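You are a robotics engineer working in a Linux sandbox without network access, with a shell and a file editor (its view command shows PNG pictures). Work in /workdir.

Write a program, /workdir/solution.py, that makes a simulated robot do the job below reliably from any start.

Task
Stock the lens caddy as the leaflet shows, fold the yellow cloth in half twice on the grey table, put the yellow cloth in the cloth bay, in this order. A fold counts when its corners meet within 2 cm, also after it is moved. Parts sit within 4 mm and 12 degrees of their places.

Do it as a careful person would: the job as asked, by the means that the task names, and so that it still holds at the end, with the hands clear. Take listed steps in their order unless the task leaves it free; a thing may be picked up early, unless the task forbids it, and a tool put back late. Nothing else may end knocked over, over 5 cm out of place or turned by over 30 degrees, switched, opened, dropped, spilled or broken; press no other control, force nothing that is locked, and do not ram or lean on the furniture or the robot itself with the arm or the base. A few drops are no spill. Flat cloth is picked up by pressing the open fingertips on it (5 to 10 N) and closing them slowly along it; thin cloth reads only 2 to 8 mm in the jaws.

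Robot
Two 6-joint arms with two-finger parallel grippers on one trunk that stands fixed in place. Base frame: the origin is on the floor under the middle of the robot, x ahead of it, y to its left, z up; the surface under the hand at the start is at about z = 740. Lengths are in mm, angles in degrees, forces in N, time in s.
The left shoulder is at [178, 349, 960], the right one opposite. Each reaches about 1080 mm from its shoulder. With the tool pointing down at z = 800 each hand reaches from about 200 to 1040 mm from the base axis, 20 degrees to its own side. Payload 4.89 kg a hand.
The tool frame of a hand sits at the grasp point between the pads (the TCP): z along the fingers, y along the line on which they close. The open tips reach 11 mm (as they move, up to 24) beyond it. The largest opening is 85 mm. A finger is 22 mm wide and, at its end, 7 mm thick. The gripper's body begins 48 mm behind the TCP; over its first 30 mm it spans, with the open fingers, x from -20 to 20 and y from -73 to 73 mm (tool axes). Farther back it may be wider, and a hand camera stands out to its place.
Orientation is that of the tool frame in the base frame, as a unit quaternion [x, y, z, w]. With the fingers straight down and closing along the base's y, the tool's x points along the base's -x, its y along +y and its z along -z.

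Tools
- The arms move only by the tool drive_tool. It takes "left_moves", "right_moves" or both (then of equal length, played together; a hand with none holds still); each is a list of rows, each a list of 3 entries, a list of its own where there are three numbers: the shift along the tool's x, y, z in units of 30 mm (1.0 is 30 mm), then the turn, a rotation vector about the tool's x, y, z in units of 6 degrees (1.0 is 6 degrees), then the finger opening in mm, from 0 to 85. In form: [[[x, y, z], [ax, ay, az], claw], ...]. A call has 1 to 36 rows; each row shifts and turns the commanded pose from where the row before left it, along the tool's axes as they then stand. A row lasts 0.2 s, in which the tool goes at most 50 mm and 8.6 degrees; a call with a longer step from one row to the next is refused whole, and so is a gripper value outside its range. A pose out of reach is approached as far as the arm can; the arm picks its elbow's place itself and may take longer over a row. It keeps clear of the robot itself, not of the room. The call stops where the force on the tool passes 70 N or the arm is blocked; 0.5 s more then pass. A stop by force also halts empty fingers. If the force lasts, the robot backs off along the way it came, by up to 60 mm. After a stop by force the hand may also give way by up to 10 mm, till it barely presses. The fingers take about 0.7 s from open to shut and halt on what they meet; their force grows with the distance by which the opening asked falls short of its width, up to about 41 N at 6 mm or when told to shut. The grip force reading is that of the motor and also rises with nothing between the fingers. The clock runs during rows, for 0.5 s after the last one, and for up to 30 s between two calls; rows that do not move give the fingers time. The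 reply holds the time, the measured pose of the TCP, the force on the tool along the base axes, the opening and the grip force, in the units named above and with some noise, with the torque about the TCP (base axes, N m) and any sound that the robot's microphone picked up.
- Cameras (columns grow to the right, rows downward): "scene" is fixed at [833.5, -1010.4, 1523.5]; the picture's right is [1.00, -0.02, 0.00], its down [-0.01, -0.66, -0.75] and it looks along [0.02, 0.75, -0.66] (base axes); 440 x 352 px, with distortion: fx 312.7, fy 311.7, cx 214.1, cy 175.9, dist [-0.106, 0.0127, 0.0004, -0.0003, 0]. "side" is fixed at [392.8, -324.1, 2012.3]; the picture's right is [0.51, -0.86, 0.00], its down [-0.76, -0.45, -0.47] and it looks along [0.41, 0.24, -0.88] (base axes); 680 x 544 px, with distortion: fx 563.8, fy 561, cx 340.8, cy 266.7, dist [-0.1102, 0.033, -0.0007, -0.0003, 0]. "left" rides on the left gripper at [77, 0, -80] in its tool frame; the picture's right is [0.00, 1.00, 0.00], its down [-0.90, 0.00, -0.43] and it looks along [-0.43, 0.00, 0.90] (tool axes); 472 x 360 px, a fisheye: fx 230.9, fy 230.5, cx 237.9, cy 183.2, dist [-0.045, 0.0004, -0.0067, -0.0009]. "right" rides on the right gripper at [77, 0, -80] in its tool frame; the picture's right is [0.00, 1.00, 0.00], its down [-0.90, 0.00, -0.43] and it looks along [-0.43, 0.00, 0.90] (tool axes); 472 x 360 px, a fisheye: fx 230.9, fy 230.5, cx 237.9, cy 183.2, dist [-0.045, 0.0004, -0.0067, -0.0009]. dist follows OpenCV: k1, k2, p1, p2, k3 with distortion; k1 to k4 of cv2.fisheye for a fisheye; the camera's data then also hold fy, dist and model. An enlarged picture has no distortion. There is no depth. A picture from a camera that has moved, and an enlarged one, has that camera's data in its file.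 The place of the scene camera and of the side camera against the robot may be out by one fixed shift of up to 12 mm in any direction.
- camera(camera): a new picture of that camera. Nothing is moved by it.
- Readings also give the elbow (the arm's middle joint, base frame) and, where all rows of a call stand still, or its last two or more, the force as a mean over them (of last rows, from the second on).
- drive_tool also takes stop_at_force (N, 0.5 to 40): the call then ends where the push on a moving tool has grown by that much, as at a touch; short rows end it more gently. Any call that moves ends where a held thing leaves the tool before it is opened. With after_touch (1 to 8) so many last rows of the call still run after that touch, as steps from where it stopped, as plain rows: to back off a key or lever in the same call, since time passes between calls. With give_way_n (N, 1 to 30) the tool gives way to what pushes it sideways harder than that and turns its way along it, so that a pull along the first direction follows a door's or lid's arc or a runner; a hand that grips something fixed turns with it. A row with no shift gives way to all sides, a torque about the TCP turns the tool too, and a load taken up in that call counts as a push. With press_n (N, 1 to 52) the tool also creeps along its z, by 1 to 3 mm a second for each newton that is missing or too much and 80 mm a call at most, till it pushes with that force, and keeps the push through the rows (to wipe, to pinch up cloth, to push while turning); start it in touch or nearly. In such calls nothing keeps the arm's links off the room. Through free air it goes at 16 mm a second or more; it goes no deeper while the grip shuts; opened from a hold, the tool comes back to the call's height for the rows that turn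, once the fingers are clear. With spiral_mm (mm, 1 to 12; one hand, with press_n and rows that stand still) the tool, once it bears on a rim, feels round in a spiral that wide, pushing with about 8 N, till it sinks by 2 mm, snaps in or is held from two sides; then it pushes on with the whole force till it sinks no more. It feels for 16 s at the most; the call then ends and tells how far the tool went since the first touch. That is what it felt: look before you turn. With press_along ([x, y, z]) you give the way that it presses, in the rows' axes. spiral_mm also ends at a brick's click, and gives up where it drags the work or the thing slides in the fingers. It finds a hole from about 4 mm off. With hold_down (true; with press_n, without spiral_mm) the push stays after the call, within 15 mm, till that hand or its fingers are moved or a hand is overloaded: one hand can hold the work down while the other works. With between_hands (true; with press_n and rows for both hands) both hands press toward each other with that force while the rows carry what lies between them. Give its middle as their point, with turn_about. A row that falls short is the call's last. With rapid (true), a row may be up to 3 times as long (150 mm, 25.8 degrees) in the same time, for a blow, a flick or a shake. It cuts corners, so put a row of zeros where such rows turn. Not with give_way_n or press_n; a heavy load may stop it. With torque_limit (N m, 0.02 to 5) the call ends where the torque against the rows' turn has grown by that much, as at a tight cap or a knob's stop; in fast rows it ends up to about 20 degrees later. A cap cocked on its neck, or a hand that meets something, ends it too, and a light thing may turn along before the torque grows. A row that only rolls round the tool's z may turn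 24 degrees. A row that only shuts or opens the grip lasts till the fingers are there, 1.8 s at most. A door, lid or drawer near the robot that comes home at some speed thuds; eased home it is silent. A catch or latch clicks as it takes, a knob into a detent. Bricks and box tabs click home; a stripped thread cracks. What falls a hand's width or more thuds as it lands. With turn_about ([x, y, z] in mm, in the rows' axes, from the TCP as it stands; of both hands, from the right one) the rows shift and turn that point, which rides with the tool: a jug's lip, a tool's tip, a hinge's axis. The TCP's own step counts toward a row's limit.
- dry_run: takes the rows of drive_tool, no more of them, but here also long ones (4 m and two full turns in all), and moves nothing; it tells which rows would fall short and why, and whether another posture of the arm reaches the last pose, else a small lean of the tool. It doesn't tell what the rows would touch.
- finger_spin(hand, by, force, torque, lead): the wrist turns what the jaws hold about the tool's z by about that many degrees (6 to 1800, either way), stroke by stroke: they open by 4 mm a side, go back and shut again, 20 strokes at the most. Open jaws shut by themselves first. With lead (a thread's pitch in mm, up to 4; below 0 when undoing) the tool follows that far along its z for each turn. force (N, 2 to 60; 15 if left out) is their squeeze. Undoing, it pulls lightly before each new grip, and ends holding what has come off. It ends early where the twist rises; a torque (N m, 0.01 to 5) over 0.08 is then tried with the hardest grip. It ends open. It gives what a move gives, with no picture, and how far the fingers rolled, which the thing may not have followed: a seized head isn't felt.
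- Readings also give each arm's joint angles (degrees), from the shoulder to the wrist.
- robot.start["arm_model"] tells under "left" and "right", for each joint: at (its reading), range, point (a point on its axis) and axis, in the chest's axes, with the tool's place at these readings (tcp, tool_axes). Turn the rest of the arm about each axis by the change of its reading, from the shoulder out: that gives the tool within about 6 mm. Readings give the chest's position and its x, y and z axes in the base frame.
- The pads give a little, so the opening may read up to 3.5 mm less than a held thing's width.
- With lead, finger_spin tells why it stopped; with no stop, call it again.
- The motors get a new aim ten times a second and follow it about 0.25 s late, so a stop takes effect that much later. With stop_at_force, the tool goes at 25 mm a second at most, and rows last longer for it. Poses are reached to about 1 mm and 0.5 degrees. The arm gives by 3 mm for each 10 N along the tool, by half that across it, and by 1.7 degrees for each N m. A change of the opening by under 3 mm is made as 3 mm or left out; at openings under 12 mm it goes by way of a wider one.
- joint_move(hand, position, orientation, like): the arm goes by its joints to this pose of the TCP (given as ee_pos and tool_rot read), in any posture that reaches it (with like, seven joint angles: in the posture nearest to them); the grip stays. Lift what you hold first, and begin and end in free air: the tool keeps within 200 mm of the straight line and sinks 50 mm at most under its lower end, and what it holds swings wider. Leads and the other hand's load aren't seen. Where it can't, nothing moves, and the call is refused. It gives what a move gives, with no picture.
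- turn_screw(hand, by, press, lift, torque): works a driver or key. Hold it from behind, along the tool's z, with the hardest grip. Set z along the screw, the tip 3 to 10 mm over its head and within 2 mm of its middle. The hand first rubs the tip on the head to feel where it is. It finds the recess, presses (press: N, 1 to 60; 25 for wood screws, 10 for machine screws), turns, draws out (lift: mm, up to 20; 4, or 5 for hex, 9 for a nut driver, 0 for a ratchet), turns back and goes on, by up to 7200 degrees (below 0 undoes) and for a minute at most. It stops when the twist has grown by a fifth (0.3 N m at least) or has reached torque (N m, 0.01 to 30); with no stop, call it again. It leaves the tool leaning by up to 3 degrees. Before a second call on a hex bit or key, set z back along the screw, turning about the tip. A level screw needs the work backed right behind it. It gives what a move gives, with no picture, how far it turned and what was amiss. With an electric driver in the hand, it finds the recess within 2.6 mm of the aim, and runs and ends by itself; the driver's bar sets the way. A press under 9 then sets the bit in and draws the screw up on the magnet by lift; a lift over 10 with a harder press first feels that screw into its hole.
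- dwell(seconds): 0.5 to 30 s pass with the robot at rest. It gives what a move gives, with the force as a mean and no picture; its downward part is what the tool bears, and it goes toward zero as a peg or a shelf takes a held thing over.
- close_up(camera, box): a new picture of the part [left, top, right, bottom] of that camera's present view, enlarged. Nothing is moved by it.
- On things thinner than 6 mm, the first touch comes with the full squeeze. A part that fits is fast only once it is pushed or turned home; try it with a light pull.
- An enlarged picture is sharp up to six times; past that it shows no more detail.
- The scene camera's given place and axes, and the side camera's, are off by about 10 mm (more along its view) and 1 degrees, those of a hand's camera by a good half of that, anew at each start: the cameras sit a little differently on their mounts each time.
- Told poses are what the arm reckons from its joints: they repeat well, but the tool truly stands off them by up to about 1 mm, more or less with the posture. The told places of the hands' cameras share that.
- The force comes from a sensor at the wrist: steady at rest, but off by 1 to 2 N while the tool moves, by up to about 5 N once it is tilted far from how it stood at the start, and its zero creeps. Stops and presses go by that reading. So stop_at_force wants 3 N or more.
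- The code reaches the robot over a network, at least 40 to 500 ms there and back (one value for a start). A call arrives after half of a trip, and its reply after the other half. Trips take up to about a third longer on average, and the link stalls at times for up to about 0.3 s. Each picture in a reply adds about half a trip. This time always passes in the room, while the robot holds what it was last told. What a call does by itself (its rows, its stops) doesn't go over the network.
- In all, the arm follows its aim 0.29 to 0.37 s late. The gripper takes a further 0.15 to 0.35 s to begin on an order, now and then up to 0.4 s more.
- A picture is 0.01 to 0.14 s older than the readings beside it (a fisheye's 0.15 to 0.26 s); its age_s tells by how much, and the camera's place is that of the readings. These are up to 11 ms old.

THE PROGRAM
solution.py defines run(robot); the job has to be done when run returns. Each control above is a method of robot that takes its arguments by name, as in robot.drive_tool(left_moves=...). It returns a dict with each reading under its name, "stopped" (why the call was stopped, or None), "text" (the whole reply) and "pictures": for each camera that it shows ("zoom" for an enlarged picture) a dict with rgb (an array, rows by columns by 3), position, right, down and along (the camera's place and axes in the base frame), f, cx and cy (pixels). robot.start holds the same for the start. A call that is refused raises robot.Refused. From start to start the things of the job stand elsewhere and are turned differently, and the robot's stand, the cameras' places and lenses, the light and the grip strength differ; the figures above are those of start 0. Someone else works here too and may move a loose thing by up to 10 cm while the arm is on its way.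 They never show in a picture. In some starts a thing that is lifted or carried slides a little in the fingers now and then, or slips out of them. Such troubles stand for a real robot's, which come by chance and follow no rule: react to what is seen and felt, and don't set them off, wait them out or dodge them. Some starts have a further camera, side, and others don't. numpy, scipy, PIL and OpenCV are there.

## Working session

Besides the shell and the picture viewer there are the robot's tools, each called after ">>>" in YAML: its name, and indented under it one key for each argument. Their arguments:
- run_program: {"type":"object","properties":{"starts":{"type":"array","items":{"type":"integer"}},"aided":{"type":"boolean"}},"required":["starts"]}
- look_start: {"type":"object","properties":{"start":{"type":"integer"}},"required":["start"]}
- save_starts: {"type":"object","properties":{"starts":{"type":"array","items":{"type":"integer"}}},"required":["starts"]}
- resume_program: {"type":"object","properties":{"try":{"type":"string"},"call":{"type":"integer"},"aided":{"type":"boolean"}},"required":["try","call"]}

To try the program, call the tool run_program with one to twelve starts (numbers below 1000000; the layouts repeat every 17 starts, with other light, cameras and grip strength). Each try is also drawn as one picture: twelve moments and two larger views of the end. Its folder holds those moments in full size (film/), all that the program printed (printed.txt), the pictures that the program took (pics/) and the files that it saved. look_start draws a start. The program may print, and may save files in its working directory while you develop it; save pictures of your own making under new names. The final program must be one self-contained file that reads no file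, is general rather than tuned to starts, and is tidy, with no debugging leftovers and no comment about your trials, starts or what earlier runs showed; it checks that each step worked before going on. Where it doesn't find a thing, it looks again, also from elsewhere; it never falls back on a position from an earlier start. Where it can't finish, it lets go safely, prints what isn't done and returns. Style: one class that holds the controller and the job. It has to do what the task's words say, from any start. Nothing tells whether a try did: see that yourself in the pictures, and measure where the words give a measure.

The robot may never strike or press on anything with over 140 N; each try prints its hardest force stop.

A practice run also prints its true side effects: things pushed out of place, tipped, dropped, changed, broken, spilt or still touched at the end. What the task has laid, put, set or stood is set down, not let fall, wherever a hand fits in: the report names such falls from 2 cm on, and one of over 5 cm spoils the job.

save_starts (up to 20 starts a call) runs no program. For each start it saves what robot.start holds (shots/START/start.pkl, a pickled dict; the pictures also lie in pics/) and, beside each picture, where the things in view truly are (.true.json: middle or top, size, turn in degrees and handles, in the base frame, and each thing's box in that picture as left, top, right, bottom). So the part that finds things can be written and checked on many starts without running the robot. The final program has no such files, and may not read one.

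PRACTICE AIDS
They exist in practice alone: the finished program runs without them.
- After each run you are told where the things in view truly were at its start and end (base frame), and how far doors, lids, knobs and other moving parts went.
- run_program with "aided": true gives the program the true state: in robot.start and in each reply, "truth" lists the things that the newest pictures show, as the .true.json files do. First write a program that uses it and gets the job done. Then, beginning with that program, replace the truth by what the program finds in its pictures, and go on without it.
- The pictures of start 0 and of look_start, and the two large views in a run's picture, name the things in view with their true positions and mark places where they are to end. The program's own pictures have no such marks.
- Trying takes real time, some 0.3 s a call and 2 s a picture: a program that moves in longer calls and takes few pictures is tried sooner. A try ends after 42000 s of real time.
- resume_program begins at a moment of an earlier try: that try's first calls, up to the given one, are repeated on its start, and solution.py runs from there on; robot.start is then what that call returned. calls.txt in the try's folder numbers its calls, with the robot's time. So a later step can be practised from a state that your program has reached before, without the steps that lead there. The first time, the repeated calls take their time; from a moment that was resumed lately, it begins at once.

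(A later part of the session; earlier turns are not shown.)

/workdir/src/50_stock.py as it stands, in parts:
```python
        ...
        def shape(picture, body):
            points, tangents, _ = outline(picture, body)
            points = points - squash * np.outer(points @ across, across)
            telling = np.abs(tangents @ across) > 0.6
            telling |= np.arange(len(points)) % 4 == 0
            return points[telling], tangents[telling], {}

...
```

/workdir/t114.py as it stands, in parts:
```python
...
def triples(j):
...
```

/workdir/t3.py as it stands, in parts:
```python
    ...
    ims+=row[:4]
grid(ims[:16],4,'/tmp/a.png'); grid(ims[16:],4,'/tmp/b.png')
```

>>> run_program:
  starts: [132,133,134,135,136,137,138,139,140,141,142,143]

```text
start 132: the program ran to its end; ended at 2201 s after 1074 calls; force stops 0; side effects: none; picture: runs/054_start132/film.png
truly, at the start (base frame, mm): lens caddy middle [849.0, 214.0, 754.0], turned -86.0 degrees; spare lens middle [620.0, 156.0, 761.0], turned -5.0 degrees; air blower middle [842.0, 9.0, 789.0], turned 160.0 degrees; wipes tin middle [877.0, 406.0, 768.0], turned -119.0 degrees; lens fluid bottle middle [691.0, -8.0, 780.0], turned -122.0 degrees; swab tube middle [812.0, 375.0, 778.0], turned 122.0 degrees; lens brush middle [603.0, 360.0, 778.0], turned 131.0 degrees; inspection torch middle [570.0, 284.0, 777.0], turned 117.0 degrees; yellow cloth middle [721.0, -200.0, 753.0], its own corners [[715.0, -86.0, 742.0], [739.0, -167.0, 741.0], [782.0, -283.0, 741.0], [691.0, -196.0, 769.0]], 23% lying open; grey table top [799.0, -105.0, 740.0], turned -90.0 degrees; cloth bay top [918.0, 220.0, 744.0], turned -86.0 degrees
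truly, at the end (base frame, mm): lens caddy middle [849.0, 214.0, 754.0], turned -86.0 degrees; spare lens middle [791.0, 266.0, 765.0], turned -54.0 degrees; air blower middle [796.0, 200.0, 793.0], turned 132.0 degrees; wipes tin middle [800.0, 146.0, 772.0], turned -174.0 degrees; lens fluid bottle middle [720.0, 269.0, 784.0], turned -180.0 degrees; swab tube middle [725.0, 220.0, 782.0], turned 73.0 degrees; lens brush middle [727.0, 179.0, 782.0], turned 24.0 degrees; inspection torch middle [730.0, 138.0, 781.0], turned 55.0 degrees; yellow cloth middle [920.0, 211.0, 747.0], its own corners [[866.0, 146.0, 750.0], [866.0, 143.0, 748.0], [872.0, 143.0, 747.0], [868.0, 144.0, 745.0]], 26% lying open; grey table top [799.0, -105.0, 740.0], turned -90.0 degrees; cloth bay top [918.0, 220.0, 744.0], turned -86.0 degrees
The job is done.

start 133: the program ran to its end; ended at 1094 s after 472 calls; force stops 0; side effects: none; picture: runs/054_start133/film.png
truly, at the start (base frame, mm): lens caddy middle [804.0, 163.0, 754.0], turned -87.0 degrees; spare lens middle [812.0, -43.0, 761.0], turned -108.0 degrees; air blower middle [720.0, 374.0, 789.0], turned 106.0 degrees; wipes tin middle [624.0, 15.0, 768.0], turned -72.0 degrees; lens fluid bottle middle [724.0, 303.0, 780.0], turned 89.0 degrees; swab tube middle [870.0, 365.0, 778.0], turned 82.0 degrees; lens brush middle [971.0, 360.0, 778.0], turned -106.0 degrees; inspection torch middle [601.0, 266.0, 777.0], turned -4.0 degrees; yellow cloth middle [731.0, -233.0, 753.0], its own corners [[719.0, -114.0, 742.0], [739.0, -202.0, 741.0], [779.0, -333.0, 741.0], [797.0, -212.0, 742.0]], 31% lying open; grey table top [799.0, -155.0, 740.0], turned -90.0 degrees; cloth bay top [873.0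, 166.0, 744.0], turned -87.0 degrees
truly, at the end (base frame, mm): lens caddy middle [804.0, 162.0, 754.0], turned -87.0 degrees; spare lens middle [748.0, 214.0, 765.0], turned -150.0 degrees; air blower middle [750.0, 150.0, 793.0], turned 17.0 degrees; wipes tin middle [753.0, 95.0, 772.0], turned -93.0 degrees; lens fluid bottle middle [678.0, 221.0, 784.0], turned 1.0 degrees; swab tube middle [679.0, 172.0, 782.0], turned 26.0 degrees; lens brush middle [682.0, 129.0, 782.0], turned -44.0 degrees; inspection torch middle [683.0, 89.0, 781.0], turned -69.0 degrees; yellow cloth middle [875.0, 170.0, 748.0], its own corners [[811.0, 230.0, 747.0], [815.0, 229.0, 750.0], [810.0, 225.0, 745.0], [818.0, 226.0, 746.0]], 26% lying open; grey table top [799.0, -155.0, 740.0], turned -90.0 degrees; cloth bay top [873.0, 166.0, 744.0], turned -87.0 degrees
The job is done.

start 134: the program ran to its end; ended at 870 s after 452 calls; force stops 0; side effects: none; picture: runs/054_start134/film.png
truly, at the start (base frame, mm): lens caddy middle [850.0, 51.0, 754.0], turned -180.0 degrees; spare lens middle [681.0, -87.0, 761.0], turned -4.0 degrees; air blower middle [814.0, 274.0, 789.0], turned 100.0 degrees; wipes tin middle [603.0, -16.0, 768.0], turned -131.0 degrees; lens fluid bottle middle [943.0, 252.0, 780.0], turned 32.0 degrees; swab tube middle [689.0, 279.0, 778.0], turned -106.0 degrees; lens brush middle [590.0, 44.0, 778.0], turned -153.0 degrees; inspection torch middle [1009.0, 257.0, 777.0], turned 54.0 degrees; yellow cloth middle [770.0, -277.0, 756.0], its own corners [[749.0, -162.0, 742.0], [762.0, -248.0, 741.0], [861.0, -351.0, 741.0], [709.0, -289.0, 741.0]], 26% lying open; grey table top [799.0, -205.0, 740.0], turned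 -90.0 degrees; cloth bay top [850.0, -18.0, 744.0], turned -180.0 degrees; leaflet middle [943.0, -575.0, 873.0], turned -90.0 degrees
truly, at the end (base frame, mm): lens caddy middle [850.0, 51.0, 754.0], turned -180.0 degrees; spare lens middle [905.0, 105.0, 765.0], turned 16.0 degrees; air blower middle [841.0, 105.0, 793.0], turned 89.0 degrees; wipes tin middle [786.0, 105.0, 772.0], turned -116.0 degrees; lens fluid bottle middle [914.0, 175.0, 784.0], turned 17.0 degrees; swab tube middle [866.0, 175.0, 782.0], turned -93.0 degrees; lens brush middle [823.0, 176.0, 782.0], turned -148.0 degrees; inspection torch middle [783.0, 176.0, 781.0], turned 46.0 degrees; yellow cloth middle [859.0, -22.0, 748.0], its own corners [[925.0, 34.0, 749.0], [923.0, 30.0, 745.0], [919.0, 44.0, 745.0], [920.0, 31.0, 751.0]], 26% lying open; grey table top [799.0, -205.0, 740.0], turned -90.0 degrees; cloth bay top [850.0, -18.0, 744.0], turned -180.0 degrees
The job is done.

start 135: the program ran to its end; ended at 1035 s after 506 calls; force stops 0; side effects: none; picture: runs/054_start135/film.png
truly, at the start (base frame, mm): lens caddy middle [754.0, 225.0, 754.0], turned -79.0 degrees; spare lens middle [754.0, 0.0, 761.0], turned -90.0 degrees; air blower middle [630.0, 28.0, 789.0], turned 76.0 degrees; wipes tin middle [539.0, 305.0, 768.0], turned 178.0 degrees; lens fluid bottle middle [583.0, 388.0, 780.0], turned -85.0 degrees; swab tube middle [848.0, 399.0, 778.0], turned 71.0 degrees; lens brush middle [676.0, 447.0, 778.0], turned 105.0 degrees; inspection torch middle [772.0, 377.0, 777.0], turned 88.0 degrees; yellow cloth middle [655.0, -180.0, 756.0], its own corners [[628.0, -82.0, 741.0], [621.0, -166.0, 741.0], [731.0, -279.0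, 741.0], [585.0, -177.0, 741.0]], 29% lying open; grey table top [749.0, -105.0, 740.0], turned -90.0 degrees; cloth bay top [822.0, 239.0, 744.0], turned -79.0 degrees
truly, at the end (base frame, mm): lens caddy middle [754.0, 225.0, 754.0], turned -79.0 degrees; spare lens middle [691.0, 268.0, 765.0], turned -120.0 degrees; air blower middle [703.0, 204.0, 793.0], turned 62.0 degrees; wipes tin middle [713.0, 151.0, 772.0], turned 123.0 degrees; lens fluid bottle middle [619.0, 263.0, 784.0], turned -180.0 degrees; swab tube middle [630.0, 215.0, 782.0], turned 25.0 degrees; lens brush middle [638.0, 174.0, 782.0], turned 179.0 degrees; inspection torch middle [646.0, 135.0, 781.0], turned 27.0 degrees; yellow cloth middle [823.0, 240.0, 747.0], its own corners [[871.0, 311.0, 753.0], [868.0, 312.0, 753.0], [864.0, 312.0, 753.0], [866.0, 309.0, 754.0]], 27% lying open; grey table top [749.0, -105.0, 740.0], turned -90.0 degrees; cloth bay top [822.0, 239.0, 744.0], turned -79.0 degrees
The job is done.

start 136: the program ran to its end; ended at 4671 s after 1814 calls; force stops 0; side effects: none; picture: runs/054_start136/film.png
truly, at the start (base frame, mm): lens caddy middle [888.0, 132.0, 754.0], turned -106.0 degrees; spare lens middle [679.0, 311.0, 761.0], turned 109.0 degrees; air blower middle [642.0, 235.0, 789.0], turned 8.0 degrees; wipes tin middle [851.0, 449.0, 768.0], turned 130.0 degrees; lens fluid bottle middle [952.0, 482.0, 780.0], turned 16.0 degrees; swab tube middle [1010.0, 310.0, 778.0], turned 74.0 degrees; lens brush middle [784.0, 340.0, 778.0], turned 14.0 degrees; inspection torch middle [857.0, 318.0, 777.0], turned 77.0 degrees; yellow cloth middle [820.0, -127.0, 756.0], its own corners [[799.0, -12.0, 742.0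], [812.0, -98.0, 741.0], [911.0, -201.0, 741.0], [759.0, -139.0, 741.0]], 26% lying open; grey table top [849.0, -55.0, 740.0], turned -90.0 degrees; cloth bay top [955.0, 113.0, 744.0], turned -106.0 degrees
truly, at the end (base frame, mm): lens caddy middle [888.0, 129.0, 754.0], turned -105.0 degrees; spare lens middle [850.0, 195.0, 765.0], turned 160.0 degrees; air blower middle [834.0, 133.0, 793.0], turned -51.0 degrees; wipes tin middle [819.0, 82.0, 772.0], turned 45.0 degrees; lens fluid bottle middle [786.0, 224.0, 784.0], turned 105.0 degrees; swab tube middle [772.0, 175.0, 782.0], turned 117.0 degrees; lens brush middle [760.0, 135.0, 782.0], turned 68.0 degrees; inspection torch middle [750.0, 96.0, 781.0], turned 68.0 degrees; yellow cloth middle [697.0, -143.0, 743.0], its own corners [[682.0, -176.0, 741.0], [608.0, -231.0, 743.0], [589.0, -28.0, 721.0], [809.0, -37.0, 747.0]], 73% lying open; grey table top [849.0, -55.0, 740.0], turned -90.0 degrees; cloth bay top [954.0, 111.0, 744.0], turned -105.0 degrees
Not done: the cloth is not folded twice; the cloth does not lie neatly in its bay

start 137: the program ran to its end; ended at 1668 s after 830 calls; force stops 0; side effects: none; picture: runs/054_start137/film.png
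truly, at the start (base frame, mm): lens caddy middle [747.0, 116.0, 754.0], turned -105.0 degrees; spare lens middle [621.0, 337.0, 761.0], turned -152.0 degrees; air blower middle [508.0, 125.0, 789.0], turned -51.0 degrees; wipes tin middle [744.0, 332.0, 768.0], turned -39.0 degrees; lens fluid bottle middle [516.0, 258.0, 780.0], turned 106.0 degrees; swab tube middle [533.0, 204.0, 778.0], turned -127.0 degrees; lens brush middle [687.0, 279.0, 778.0], turned 57.0 degrees; inspection torch middle [868.0, 274.0, 777.0], turned -145.0 degrees; yellow cloth middle [609.0, -264.0, 754.0], its own corners [[617.0, -139.0, 742.0], [644.0, -228.0, 741.0], [659.0, -372.0, 741.0], [596.0, -252.0, 778.0]], 21% lying open; grey table top [699.0, -155.0, 740.0], turned -90.0 degrees; cloth bay top [813.0, 98.0, 744.0], turned -105.0 degrees; leaflet middle [843.0, -525.0, 873.0], turned -90.0 degrees
truly, at the end (base frame, mm): lens caddy middle [747.0, 116.0, 754.0], turned -105.0 degrees; spare lens middle [708.0, 183.0, 765.0], turned -107.0 degrees; air blower middle [691.0, 119.0, 793.0], turned -67.0 degrees; wipes tin middle [679.0, 68.0, 772.0], turned -111.0 degrees; lens fluid bottle middle [643.0, 209.0, 784.0], turned -147.0 degrees; swab tube middle [630.0, 162.0, 782.0], turned 171.0 degrees; lens brush middle [619.0, 121.0, 782.0], turned 112.0 degrees; inspection torch middle [610.0, 81.0, 781.0], turned -104.0 degrees; yellow cloth middle [819.0, 98.0, 749.0], its own corners [[891.0, 139.0, 748.0], [889.0, 137.0, 749.0], [891.0, 139.0, 750.0], [896.0, 136.0, 745.0]], 25% lying open; grey table top [699.0, -155.0, 740.0], turned -90.0 degrees; cloth bay top [813.0, 98.0, 744.0], turned -105.0 degrees
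The job is done.

start 138: the program ran to its end; ended at 1461 s after 617 calls; force stops 0; side effects: none; picture: runs/054_start138/film.png
truly, at the start (base frame, mm): lens caddy middle [814.0, 152.0, 754.0], turned -91.0 degrees; spare lens middle [566.0, 1.0, 761.0], turned -147.0 degrees; air blower middle [735.0, -4.0, 789.0], turned 119.0 degrees; wipes tin middle [647.0, 381.0, 768.0], turned -11.0 degrees; lens fluid bottle middle [581.0, 194.0, 780.0], turned -120.0 degrees; swab tube middle [595.0, 300.0, 778.0], turned -64.0 degrees; lens brush middle [785.0, 368.0, 778.0], turned -169.0 degrees; inspection torch middle [861.0, 303.0, 777.0], turned -105.0 degrees; yellow cloth middle [665.0, -258.0, 756.0], its own corners [[654.0, -147.0, 743.0], [656.0, -233.0, 741.0], [717.0, -368.0, 743.0], [676.0, -225.0, 764.0]], 25% lying open; grey table top [749.0, -155.0, 740.0], turned -90.0 degrees; cloth bay top [883.0, 150.0, 744.0], turned -91.0 degrees
truly, at the end (base frame, mm): lens caddy middle [814.0, 152.0, 754.0], turned -91.0 degrees; spare lens middle [762.0, 209.0, 765.0], turned 175.0 degrees; air blower middle [759.0, 143.0, 793.0], turned 87.0 degrees; wipes tin middle [759.0, 89.0, 772.0], turned -87.0 degrees; lens fluid bottle middle [692.0, 219.0, 784.0], turned 164.0 degrees; swab tube middle [690.0, 170.0, 782.0], turned -126.0 degrees; lens brush middle [689.0, 129.0, 782.0], turned 81.0 degrees; inspection torch middle [689.0, 87.0, 781.0], turned -173.0 degrees; yellow cloth middle [882.0, 143.0, 748.0], its own corners [[821.0, 84.0, 752.0], [819.0, 88.0, 752.0], [816.0, 87.0, 745.0], [821.0, 84.0, 756.0]], 26% lying open; grey table top [749.0, -155.0, 740.0], turned -90.0 degrees; cloth bay top [883.0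, 150.0, 744.0], turned -91.0 degrees
The job is done.

start 139: the program ran to its end; ended at 1803 s after 769 calls; force stops 0; side effects: none; picture: runs/054_start139/film.png
truly, at the start (base frame, mm): lens caddy middle [835.0, 209.0, 754.0], turned 176.0 degrees; spare lens middle [625.0, 73.0, 761.0], turned -116.0 degrees; air blower middle [813.0, 422.0, 789.0], turned 110.0 degrees; wipes tin middle [602.0, 405.0, 768.0], turned 57.0 degrees; lens fluid bottle middle [791.0, 492.0, 780.0], turned 76.0 degrees; swab tube middle [879.0, 474.0, 778.0], turned 68.0 degrees; lens brush middle [743.0, 431.0, 778.0], turned 92.0 degrees; inspection torch middle [681.0, 417.0, 777.0], turned 58.0 degrees; yellow cloth middle [739.0, -146.0, 756.0], its own corners [[701.0, -50.0, 741.0], [745.0, -137.0, 741.0], [813.0, -233.0, 741.0], [791.0, -96.0, 741.0]], 30% lying open; grey table top [799.0, -55.0, 740.0], turned -90.0 degrees; cloth bay top [830.0, 140.0, 744.0], turned 176.0 degrees
truly, at the end (base frame, mm): lens caddy middle [835.0, 209.0, 754.0], turned 176.0 degrees; spare lens middle [893.0, 259.0, 765.0], turned -99.0 degrees; air blower middle [828.0, 263.0, 793.0], turned 128.0 degrees; wipes tin middle [774.0, 267.0, 772.0], turned 43.0 degrees; lens fluid bottle middle [906.0, 328.0, 784.0], turned 53.0 degrees; swab tube middle [857.0, 331.0, 782.0], turned 58.0 degrees; lens brush middle [816.0, 333.0, 782.0], turned 64.0 degrees; inspection torch middle [775.0, 337.0, 781.0], turned 49.0 degrees; yellow cloth middle [839.0, 139.0, 747.0], its own corners [[906.0, 190.0, 748.0], [905.0, 191.0, 745.0], [903.0, 195.0, 758.0], [906.0, 190.0, 753.0]], 26% lying open; grey table top [799.0, -55.0, 740.0], turned -90.0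 degrees; cloth bay top [830.0, 140.0, 744.0], turned 176.0 degrees
The job is done.

start 140: the program ran to its end; ended at 1837 s after 833 calls; force stops 0; side effects: none; picture: runs/054_start140/film.png
truly, at the start (base frame, mm): lens caddy middle [705.0, 203.0, 754.0], turned -89.0 degrees; spare lens middle [494.0, 17.0, 761.0], turned -1.0 degrees; air blower middle [477.0, 405.0, 789.0], turned 8.0 degrees; wipes tin middle [457.0, 327.0, 768.0], turned 104.0 degrees; lens fluid bottle middle [596.0, -21.0, 780.0], turned 26.0 degrees; swab tube middle [589.0, 65.0, 778.0], turned 51.0 degrees; lens brush middle [448.0, 172.0, 778.0], turned -138.0 degrees; inspection torch middle [513.0, 321.0, 777.0], turned -152.0 degrees; yellow cloth middle [551.0, -170.0, 754.0], its own corners [[542.0, -52.0, 743.0], [558.0, -146.0, 741.0], [599.0, -256.0, 741.0], [588.0, -156.0, 741.0]], 30% lying open; grey table top [649.0, -105.0, 740.0], turned -90.0 degrees; cloth bay top [774.0, 203.0, 744.0], turned -89.0 degrees; leaflet middle [793.0, -475.0, 873.0], turned -90.0 degrees
truly, at the end (base frame, mm): lens caddy middle [705.0, 203.0, 754.0], turned -89.0 degrees; spare lens middle [650.0, 257.0, 765.0], turned -34.0 degrees; air blower middle [651.0, 191.0, 793.0], turned -57.0 degrees; wipes tin middle [650.0, 138.0, 772.0], turned 45.0 degrees; lens fluid bottle middle [580.0, 266.0, 784.0], turned -37.0 degrees; swab tube middle [580.0, 216.0, 782.0], turned 16.0 degrees; lens brush middle [581.0, 174.0, 782.0], turned -45.0 degrees; inspection torch middle [581.0, 134.0, 781.0], turned 138.0 degrees; yellow cloth middle [773.0, 210.0, 747.0], its own corners [[709.0, 267.0, 754.0], [713.0, 271.0, 749.0], [714.0, 270.0, 748.0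], [713.0, 270.0, 745.0]], 26% lying open; grey table top [649.0, -105.0, 740.0], turned -90.0 degrees; cloth bay top [774.0, 203.0, 744.0], turned -89.0 degrees; leaflet middle [793.0, -475.0, 873.0], turned -90.0 degrees
The job is done.

start 141: the program ran to its end; ended at 1140 s after 508 calls; force stops 0; side effects: none; picture: runs/054_start141/film.png
truly, at the start (base frame, mm): lens caddy middle [845.0, 165.0, 754.0], turned -86.0 degrees; spare lens middle [634.0, -50.0, 761.0], turned 116.0 degrees; air blower middle [633.0, 120.0, 789.0], turned -175.0 degrees; wipes tin middle [638.0, 196.0, 768.0], turned -128.0 degrees; lens fluid bottle middle [604.0, 287.0, 780.0], turned 99.0 degrees; swab tube middle [777.0, 333.0, 778.0], turned -30.0 degrees; lens brush middle [624.0, 51.0, 778.0], turned 107.0 degrees; inspection torch middle [713.0, -22.0, 777.0], turned 21.0 degrees; yellow cloth middle [735.0, -210.0, 754.0], its own corners [[701.0, -98.0, 742.0], [749.0, -162.0, 741.0], [813.0, -267.0, 741.0], [758.0, -213.0, 749.0]], 24% lying open; grey table top [799.0, -155.0, 740.0], turned -90.0 degrees; cloth bay top [914.0, 170.0, 744.0], turned -86.0 degrees
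truly, at the end (base frame, mm): lens caddy middle [845.0, 165.0, 754.0], turned -86.0 degrees; spare lens middle [788.0, 217.0, 765.0], turned 81.0 degrees; air blower middle [793.0, 152.0, 793.0], turned -173.0 degrees; wipes tin middle [796.0, 98.0, 772.0], turned -135.0 degrees; lens fluid bottle middle [718.0, 221.0, 784.0], turned 15.0 degrees; swab tube middle [722.0, 173.0, 782.0], turned -84.0 degrees; lens brush middle [723.0, 130.0, 782.0], turned -155.0 degrees; inspection torch middle [726.0, 90.0, 781.0], turned -10.0 degrees; yellow cloth middle [913.0, 161.0, 748.0], its own corners [[852.0, 100.0, 745.0], [855.0, 99.0, 750.0], [855.0, 97.0, 747.0], [858.0, 98.0, 746.0]], 25% lying open; grey table top [799.0, -155.0, 740.0], turned -90.0 degrees; cloth bay top [914.0, 170.0, 744.0], turned -86.0 degrees
The job is done.

start 142: the program ran to its end; ended at 1091 s after 553 calls; force stops 0; side effects: none; picture: runs/054_start142/film.png
truly, at the start (base frame, mm): lens caddy middle [796.0, 157.0, 754.0], turned -172.0 degrees; spare lens middle [637.0, 133.0, 761.0], turned -7.0 degrees; air blower middle [623.0, 394.0, 789.0], turned 94.0 degrees; wipes tin middle [688.0, 397.0, 768.0], turned -44.0 degrees; lens fluid bottle middle [644.0, -67.0, 780.0], turned -44.0 degrees; swab tube middle [584.0, 309.0, 778.0], turned -124.0 degrees; lens brush middle [648.0, 237.0, 778.0], turned -86.0 degrees; inspection torch middle [809.0, 433.0, 777.0], turned 118.0 degrees; yellow cloth middle [737.0, -189.0, 755.0], its own corners [[704.0, -82.0, 742.0], [724.0, -172.0, 741.0], [808.0, -261.0, 741.0], [763.0, -156.0, 741.0]], 26% lying open; grey table top [799.0, -105.0, 740.0], turned -90.0 degrees; cloth bay top [806.0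, 89.0, 744.0], turned -172.0 degrees; leaflet middle [950.0, -476.0, 873.0], turned -90.0 degrees
truly, at the end (base frame, mm): lens caddy middle [796.0, 157.0, 754.0], turned -172.0 degrees; spare lens middle [843.0, 218.0, 765.0], turned 9.0 degrees; air blower middle [779.0, 208.0, 793.0], turned 76.0 degrees; wipes tin middle [725.0, 201.0, 772.0], turned -62.0 degrees; lens fluid bottle middle [841.0, 288.0, 784.0], turned -5.0 degrees; swab tube middle [794.0, 282.0, 782.0], turned -106.0 degrees; lens brush middle [751.0, 276.0, 782.0], turned -92.0 degrees; inspection torch middle [711.0, 271.0, 781.0], turned 104.0 degrees; yellow cloth middle [814.0, 88.0, 747.0], its own corners [[868.0, 156.0, 748.0], [866.0, 152.0, 746.0], [864.0, 153.0, 750.0], [866.0, 152.0, 748.0]], 26% lying open; grey table top [799.0, -105.0, 740.0], turned -90.0 degrees; cloth bay top [806.0, 89.0, 744.0], turned -172.0 degrees
The job is done.

start 143: the program ran to its end; ended at 892 s after 460 calls; force stops 0; side effects: none; picture: runs/054_start143/film.png
truly, at the start (base frame, mm): lens caddy middle [692.0, 111.0, 754.0], turned -92.0 degrees; spare lens middle [551.0, -91.0, 761.0], turned 45.0 degrees; air blower middle [458.0, 265.0, 789.0], turned -65.0 degrees; wipes tin middle [638.0, 314.0, 768.0], turned 55.0 degrees; lens fluid bottle middle [461.0, 137.0, 780.0], turned -122.0 degrees; swab tube middle [527.0, 275.0, 778.0], turned -165.0 degrees; lens brush middle [764.0, 288.0, 778.0], turned -108.0 degrees; inspection torch middle [660.0, -79.0, 777.0], turned -178.0 degrees; yellow cloth middle [564.0, -240.0, 756.0], its own corners [[543.0, -126.0, 741.0], [549.0, -217.0, 741.0], [615.0, -322.0, 741.0], [656.0, -252.0, 741.0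]], 29% lying open; grey table top [649.0, -205.0, 740.0], turned -90.0 degrees; cloth bay top [761.0, 109.0, 744.0], turned -92.0 degrees
truly, at the end (base frame, mm): lens caddy middle [692.0, 111.0, 754.0], turned -92.0 degrees; spare lens middle [639.0, 167.0, 765.0], turned 8.0 degrees; air blower middle [638.0, 102.0, 793.0], turned -110.0 degrees; wipes tin middle [636.0, 49.0, 772.0], turned -9.0 degrees; lens fluid bottle middle [570.0, 179.0, 784.0], turned 166.0 degrees; swab tube middle [569.0, 129.0, 782.0], turned 140.0 degrees; lens brush middle [567.0, 87.0, 782.0], turned -38.0 degrees; inspection torch middle [565.0, 46.0, 781.0], turned 148.0 degrees; yellow cloth middle [766.0, 117.0, 748.0], its own corners [[827.0, 175.0, 746.0], [829.0, 175.0, 745.0], [836.0, 170.0, 753.0], [822.0, 175.0, 748.0]], 27% lying open; grey table top [649.0, -205.0, 740.0], turned -90.0 degrees; cloth bay top [761.0, 109.0, 744.0], turned -92.0 degrees; leaflet middle [793.0, -575.0, 873.0], turned -90.0 degrees
The job is done.
```

```bash
cd /workdir && cmp solution.py final_054.py && echo "solution.py == final_054.py" && ls runs | grep 054 && cat > t123.py <<'EOF'
import numpy as np
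from scipy.spatial.transform import Rotation as R
holes=np.array([(-55,-54),(10,-54),(64,-54),(-64,-124),(-15,-124),(27,-124),(68,-124)],float)
Z=[765,793,772,784,782,782,781]
D={
132:((849,214,-86),[(791,266,765),(796,200,793),(800,146,772),(720,269,784),(725,220,782),(727,179,782),(730,138,781)],(920,211),[[866,146,750],[866,143,748],[872,143,747],[868,144,745]]),
133:((804,162,-87),[(748,214,765),(750,150,793),(753,95,772),(678,221,784),(679,172,782),(682,129,782),(683,89,781)],(875,170),[[811,230,747],[815,229,750],[810,225,745],[818,226,746]]),
134:((850,51,-180),[(905,105,765),(841,105,793),(786,105,772),(914,175,784),(866,175,782),(823,176,782),(783,176,781)],(859,-22),[[925,34,749],[923,30,745],[919,44,745],[920,31,751]]),
135:((754,225,-79),[(691,268,765),(703,204,793),(713,151,772),(619,263,784),(630,215,782),(638,174,782),(646,135,781)],(823,240),[[871,311,753],[868,312,753],[864,312,753],[866,309,754]]),
136:((888,129,-105),[(850,195,765),(834,133,793),(819,82,772),(786,224,784),(772,175,782),(760,135,782),(750,96,781)],(697,-143),[[682,-176,741],[608,-231,743],[589,-28,721],[809,-37,747]]),
137:((747,116,-105),[(708,183,765),(691,119,793),(679,68,772),(643,209,784),(630,162,782),(619,121,782),(610,81,781)],(819,98),[[891,139,748],[889,137,749],[891,139,750],[896,136,745]]),
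138:((814,152,-91),[(762,209,765),(759,143,793),(759,89,772),(692,219,784),(690,170,782),(689,129,782),(689,87,781)],(882,143),[[821,84,752],[819,88,752],[816,87,745],[821,84,756]]),
139:((835,209,176),[(893,259,765),(828,263,793),(774,267,772),(906,328,784),(857,331,782),(816,333,782),(775,337,781)],(839,139),[[906,190,748],[905,191,745],[903,195,758],[906,190,753]]),
140:((705,203,-89),[(650,257,765),(651,191,793),(650,138,772),(580,266,784),(580,216,782),(581,174,782),(581,134,781)],(773,210),[[709,267,754],[713,271,749],[714,270,748],[713,270,745]]),
141:((845,165,-86),[(788,217,765),(793,152,793),(796,98,772),(718,221,784),(722,173,782),(723,130,782),(726,90,781)],(913,161),[[852,100,745],[855,99,750],[855,97,747],[858,98,746]]),
142:((796,157,-172),[(843,218,765),(779,208,793),(725,201,772),(841,288,784),(794,282,782),(751,276,782),(711,271,781)],(814,88),[[868,156,748],[866,152,746],[864,153,750],[866,152,748]]),
143:((692,111,-92),[(639,167,765),(638,102,793),(636,49,772),(570,179,784),(569,129,782),(567,87,782),(565,46,781)],(766,117),[[827,175,746],[829,175,745],[836,170,753],[822,175,748]]),
}
for s,(c,parts,mid,q) in D.items():
    rot=R.from_euler('z',c[2],degrees=True); loc=lambda p: rot.inv().apply(np.c_[np.atleast_2d(p)[:,:2]-c[:2],np.zeros(len(np.atleast_2d(p)))])[:,:2]
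    P=np.array(parts,float); q=np.array(q,float)
    print(s,'worst part %.1f mm'%np.linalg.norm(loc(P)-holes,axis=1).max(),'dz %d'%np.abs(P[:,2]-Z).max(),'corner spread %.1f'%np.linalg.norm(q[:,None]-q,axis=-1).max(),
      'cloth middle from bay',(loc(np.array(mid,float))-[0,69]).round()[0],'corners in bay',bool((np.abs(loc(q)-[0,69])<[87,85]).all()))
EOF
python3 t123.py; ls -la --time-style=full-iso runs/054_start1*/printed.txt; ls runs/054_start136 | head
```

```text
solution.py == final_054.py
054_start132
054_start133
054_start134
054_start135
054_start136
054_start137
054_start138
054_start139
054_start140
054_start141
054_start142
054_start143
132 worst part 0.9 mm dz 0 corner spread 7.3 cloth middle from bay [8. 2.] corners in bay True
133 worst part 2.0 mm dz 0 corner spread 8.1 cloth middle from bay [-4.  2.] corners in bay True
134 worst part 1.4 mm dz 0 corner spread 14.6 cloth middle from bay [-9.  4.] corners in bay True
135 worst part 1.6 mm dz 0 corner spread 7.1 cloth middle from bay [-2.  2.] corners in bay True
136 worst part 1.6 mm dz 0 corner spread 279.4 cloth middle from bay [ 312. -183.] corners in bay False
137 worst part 1.8 mm dz 0 corner spread 8.1 cloth middle from bay [-1.  5.] corners in bay True
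138 worst part 1.9 mm dz 0 corner spread 12.4 cloth middle from bay [ 8. -1.] corners in bay True
139 worst part 1.7 mm dz 0 corner spread 13.7 cloth middle from bay [-9.  1.] corners in bay True
140 worst part 2.1 mm dz 0 corner spread 10.3 cloth middle from bay [-6. -1.] corners in bay True
141 worst part 2.4 mm dz 0 corner spread 6.4 cloth middle from bay [ 9. -1.] corners in bay True
142 worst part 1.3 mm dz 0 corner spread 5.4 cloth middle from bay [-8.  2.] corners in bay True
143 worst part 1.5 mm dz 0 corner spread 15.7 cloth middle from bay [-9.  5.] corners in bay True
-rw-r--r-- 1 agent agent 17 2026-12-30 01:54:39.174269455 +0000 runs/054_start132/printed.txt
-rw-r--r-- 1 agent agent 17 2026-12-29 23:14:32.054700900 +0000 runs/054_start133/printed.txt
-rw-r--r-- 1 agent agent 17 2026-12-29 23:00:56.542737524 +0000 runs/054_start134/printed.txt
-rw-r--r-- 1 agent agent 17 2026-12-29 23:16:10.922696460 +0000 runs/054_start135/printed.txt
-rw-r--r-- 1 agent agent 82 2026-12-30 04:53:10.521788420 +0000 runs/054_start136/printed.txt
-rw-r--r-- 1 agent agent 17 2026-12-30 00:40:02.606470493 +0000 runs/054_start137/printed.txt
-rw-r--r-- 1 agent agent 17 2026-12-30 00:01:28.894574399 +0000 runs/054_start138/printed.txt
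-rw-r--r-- 1 agent agent 17 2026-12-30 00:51:28.426439693 +0000 runs/054_start139/printed.txt
-rw-r--r-- 1 agent agent 17 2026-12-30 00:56:00.686427466 +0000 runs/054_start140/printed.txt
-rw-r--r-- 1 agent agent 17 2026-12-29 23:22:53.294678390 +0000 runs/054_start141/printed.txt
-rw-r--r-- 1 agent agent 17 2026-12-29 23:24:59.154805924 +0000 runs/054_start142/printed.txt
-rw-r--r-- 1 agent agent 17 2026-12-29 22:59:42.558740846 +0000 runs/054_start143/printed.txt
calls.txt
film
film.png
pics
printed.txt
solution.py
```

View /workdir/runs/054_start136/film.png

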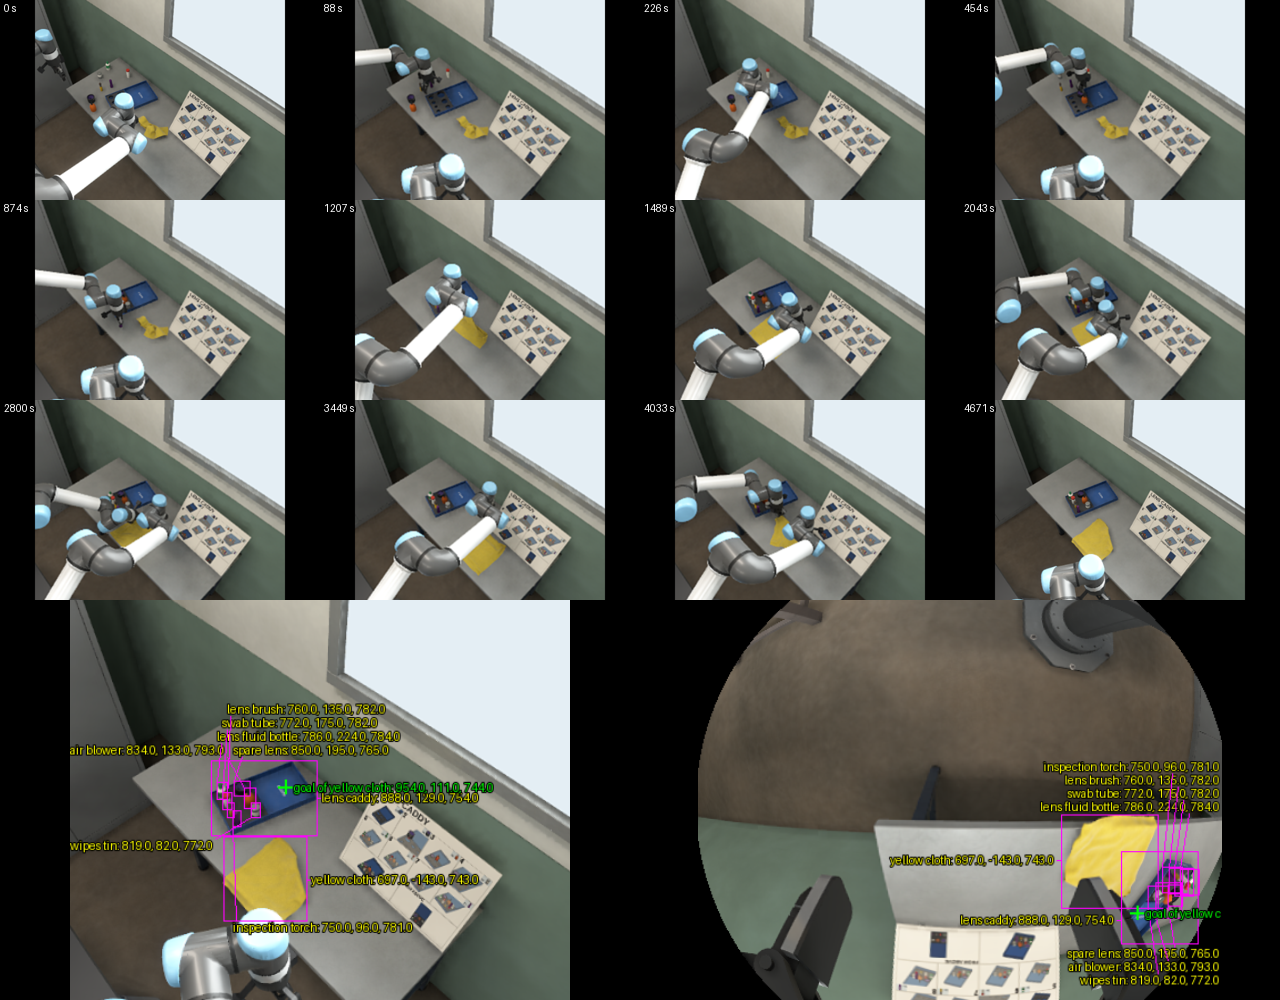

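```bash
cd /workdir && head -5 runs/054_start136/calls.txt | cut -c1-300; for d in runs/054_start1*; do echo "== $d $(cmp -s $d/solution.py solution.py && echo same-program)"; grep -n -i -E "thud|click|sound|slip|left the|leaves|blocked|refus|lost|fell|knock" $d/calls.txt | cut -c1-220 | head -12; done; echo; cut -d' ' -f1-12 runs/054_start136/calls.txt | tr -d '0-9.-' | cut -c1-70 | sort | uniq -c | sort -rn | head -12
```

```text
1 2.7 s drive_tool
2 3.2 s camera
3 6.2 s drive_tool
4 6.7 s camera
5 9.8 s drive_tool
== runs/054_start132 same-program
== runs/054_start133 same-program
== runs/054_start134 same-program
== runs/054_start135 same-program
== runs/054_start136 same-program
== runs/054_start137 same-program
== runs/054_start138 same-program
== runs/054_start139 same-program
== runs/054_start140 same-program
== runs/054_start141 same-program
== runs/054_start142 same-program
== runs/054_start143 same-program

   1295   s drive_tool
    277   s close_up
    242   s camera
```

```bash
cd /workdir && grep -n -E "^(import|from|class|def) " solution.py; echo ---; grep -n -i -E "open\(|pickle|imread|imwrite|truth|trial|\bstart [0-9]|dev_|DEV|TODO|debug" solution.py; echo ---; grep -n "print(" solution.py; echo ---; tail -8 solution.py; ls runs/054_start143/film
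```

```text
8:from itertools import combinations, islice, product
10:import cv2
11:import numpy as np
12:from scipy import ndimage
13:from scipy.optimize import least_squares
14:from scipy.spatial.distance import cdist
15:from scipy.spatial.transform import Rotation
146:class Job:
2642:def run(robot):
---
488:        return self.develop(hand, picture, pose, self.width(hand))
490:    def develop(self, hand, picture, pose, opening):
---
1912:        footprint = self.footprint((25, half_width), (-235, max(half_width, 85)), (-depth - DRAG, 20))
1926:        footprint = self.footprint((20, half_width), (-length, half_width))
1964:    def footprint(*corners):
2172:        shape = np.vstack([shape, self.footprint((TAB, width / 2 + 15), (length, width / 2 + 15))])
2428:            room = self.leeway(stations[-1][0] + self.footprint((10, 140), (-150, 140))).min()
2621:            print(f"{step.__name__} stopped: {trouble}")
2639:        print("Not done: " + "; ".join(self.undone()) if self.undone() else "The job is done.")
---
            if not self.complete(step):
                break
        self.attempt(self.clear_hands)
        print("Not done: " + "; ".join(self.undone()) if self.undone() else "The job is done.")


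def run(robot):
    Job(robot).do()
00_0s.png
01_34s.png
02_64s.png
03_121s.png
04_153s.png
05_214s.png
06_267s.png
07_371s.png
08_462s.png
09_655s.png
10_771s.png
11_892s.png
```

View /workdir/runs/054_start143/film.png

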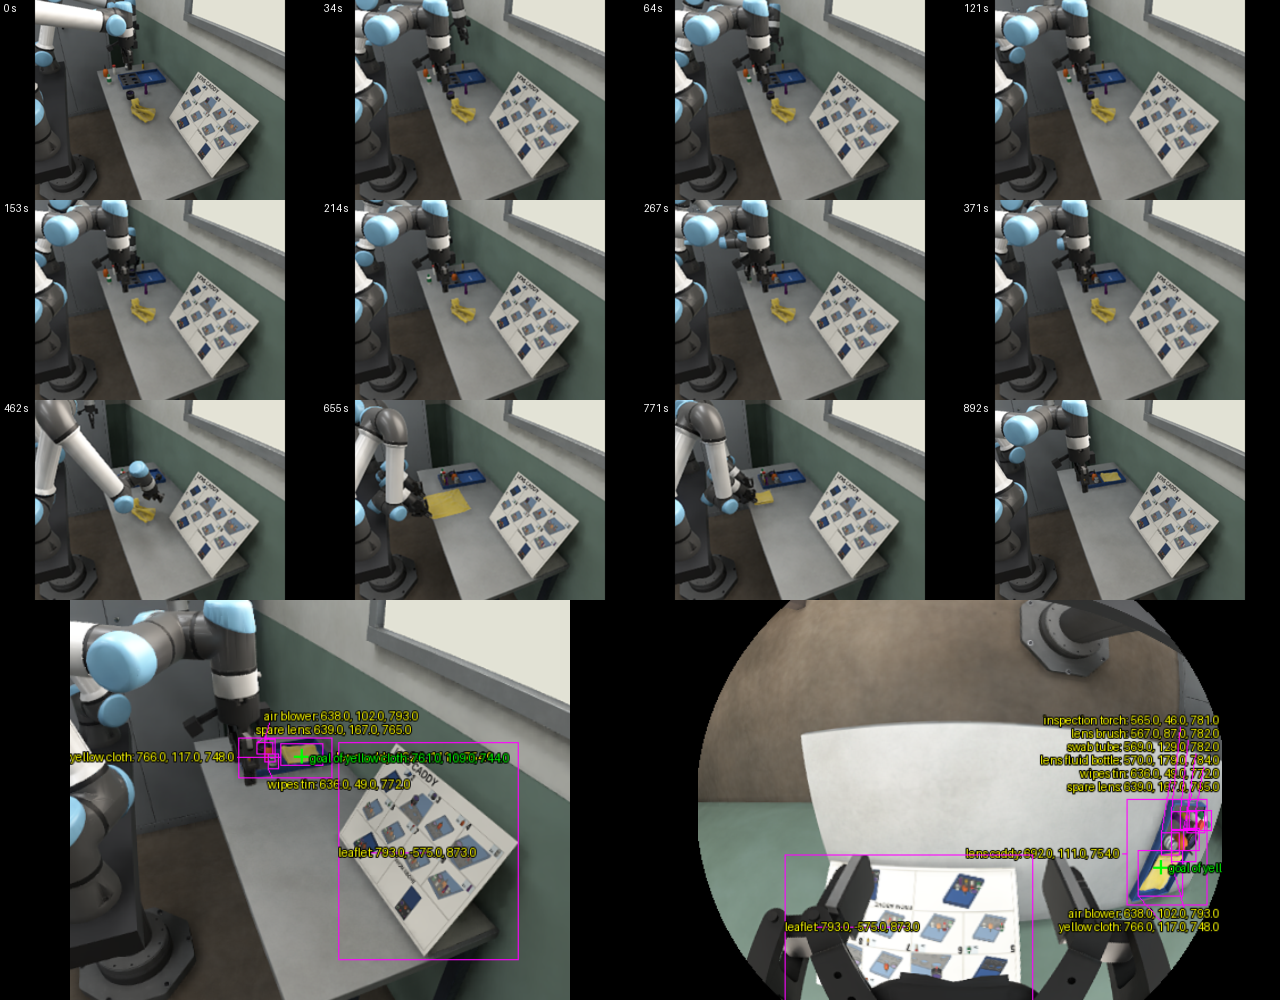

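```bash
cd /workdir && cat > t124.py <<'EOF'
from t114 import triples
import glob,os,re
class J: pass
for d in sorted(glob.glob('runs/054_start*')):
    j=J(); j.files={int(os.path.basename(f).split('_')[0]):f for f in glob.glob(d+'/pics/*.png') if not os.path.basename(f).startswith('000')}
    T=triples(j); t={int(l.split()[0]):float(l.split()[1]) for l in open(d+'/calls.txt')}
    n0=T[0][1]; before=[n for n in sorted(j.files) if n<n0]
    kinds={k:sum(k in j.files[n] for n in before) for k in ('left','right','zoom','scene','side')}
    print(d[5:],'first cloth look at call',n0,'t=%d'%t.get(n0,-1),'pictures before',len(before),kinds,'cloth looks',len(T))
EOF
python3 t124.py; cat mont.py
```

```text
054_start132 first cloth look at call 295 t=556 pictures before 96 {'left': 28, 'right': 7, 'zoom': 61, 'scene': 0, 'side': 0} cloth looks 36
054_start133 first cloth look at call 316 t=715 pictures before 103 {'left': 33, 'right': 7, 'zoom': 63, 'scene': 0, 'side': 0} cloth looks 9
054_start134 first cloth look at call 290 t=533 pictures before 92 {'left': 26, 'right': 7, 'zoom': 59, 'scene': 0, 'side': 0} cloth looks 8
054_start135 first cloth look at call 294 t=563 pictures before 94 {'left': 26, 'right': 7, 'zoom': 61, 'scene': 0, 'side': 0} cloth looks 11
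054_start136 first cloth look at call 473 t=1152 pictures before 161 {'left': 69, 'right': 7, 'zoom': 85, 'scene': 0, 'side': 0} cloth looks 60
054_start137 first cloth look at call 293 t=542 pictures before 93 {'left': 25, 'right': 7, 'zoom': 61, 'scene': 0, 'side': 0} cloth looks 25
054_start138 first cloth look at call 290 t=641 pictures before 91 {'left': 25, 'right': 7, 'zoom': 59, 'scene': 0, 'side': 0} cloth looks 16
054_start139 first cloth look at call 308 t=677 pictures before 101 {'left': 33, 'right': 7, 'zoom': 61, 'scene': 0, 'side': 0} cloth looks 22
054_start140 first cloth look at call 334 t=697 pictures before 109 {'left': 37, 'right': 7, 'zoom': 65, 'scene': 0, 'side': 0} cloth looks 24
054_start141 first cloth look at call 326 t=705 pictures before 107 {'left': 33, 'right': 7, 'zoom': 67, 'scene': 0, 'side': 0} cloth looks 10
054_start142 first cloth look at call 319 t=585 pictures before 106 {'left': 35, 'right': 7, 'zoom': 64, 'scene': 0, 'side': 0} cloth looks 12
054_start143 first cloth look at call 290 t=547 pictures before 92 {'left': 26, 'right': 7, 'zoom': 59, 'scene': 0, 'side': 0} cloth looks 10
import sys,glob,cv2,numpy as np,os
def mont(files,out='/tmp/a.png',cols=3,w=560):
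    ims=[]
    for f in files:
        im=cv2.imread(f); s=w/max(im.shape[:2]); im=cv2.resize(im,None,fx=s,fy=s,interpolation=cv2.INTER_CUBIC if s>1 else cv2.INTER_AREA)
        cv2.putText(im,os.path.basename(f)[:-4],(4,14),0,0.5,(0,0,255),1); ims.append(im)
    H=max(i.shape[0] for i in ims)
    ims=[cv2.copyMakeBorder(i,0,H-i.shape[0],0,w-i.shape[1],0) for i in ims]
    while len(ims)%cols: ims.append(ims[0]*0)
    cv2.imwrite(out,np.vstack([np.hstack(ims[i:i+cols]) for i in range(0,len(ims),cols)]))
if __name__=='__main__':
    mont(sys.argv[3:],cols=int(sys.argv[1]),w=int(sys.argv[2]))
```

```bash
cd /workdir && cat > t125.py <<'EOF'
import glob,os,cv2,numpy as np
def sheet(specs,out,cols,w):
    ims=[]
    for S,lo,hi in specs:
        for f in sorted(glob.glob('runs/054_start%d/pics/*.png'%S),key=lambda f:int(os.path.basename(f).split('_')[0])):
            n=int(os.path.basename(f).split('_')[0])
            if lo<=n<hi and 'zoom' in f:
                im=cv2.imread(f); s=w/max(im.shape[:2]); im=cv2.resize(im,None,fx=s,fy=s,interpolation=cv2.INTER_AREA)
                im=cv2.copyMakeBorder(im,0,w-im.shape[0],0,w-im.shape[1],0); cv2.putText(im,'%d/%d'%(S,n),(3,12),0,0.42,(0,0,255),1); ims.append(im)
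        while len(ims)%cols: ims.append(ims[0]*0)
    cv2.imwrite(out,np.vstack([np.hstack(ims[i:i+cols]) for i in range(0,len(ims),cols)])); print(out,len(ims))
sheet([(136,60,473)],'/tmp/a.png',12,160)
sheet([(133,75,316),(139,75,308),(140,75,334)],'/tmp/b.png',16,120)
sheet([(141,75,326),(142,75,319)],'/tmp/c.png',16,120)
EOF
python3 t125.py
```

```text
/tmp/a.png 84
/tmp/b.png 160
/tmp/c.png 112
```

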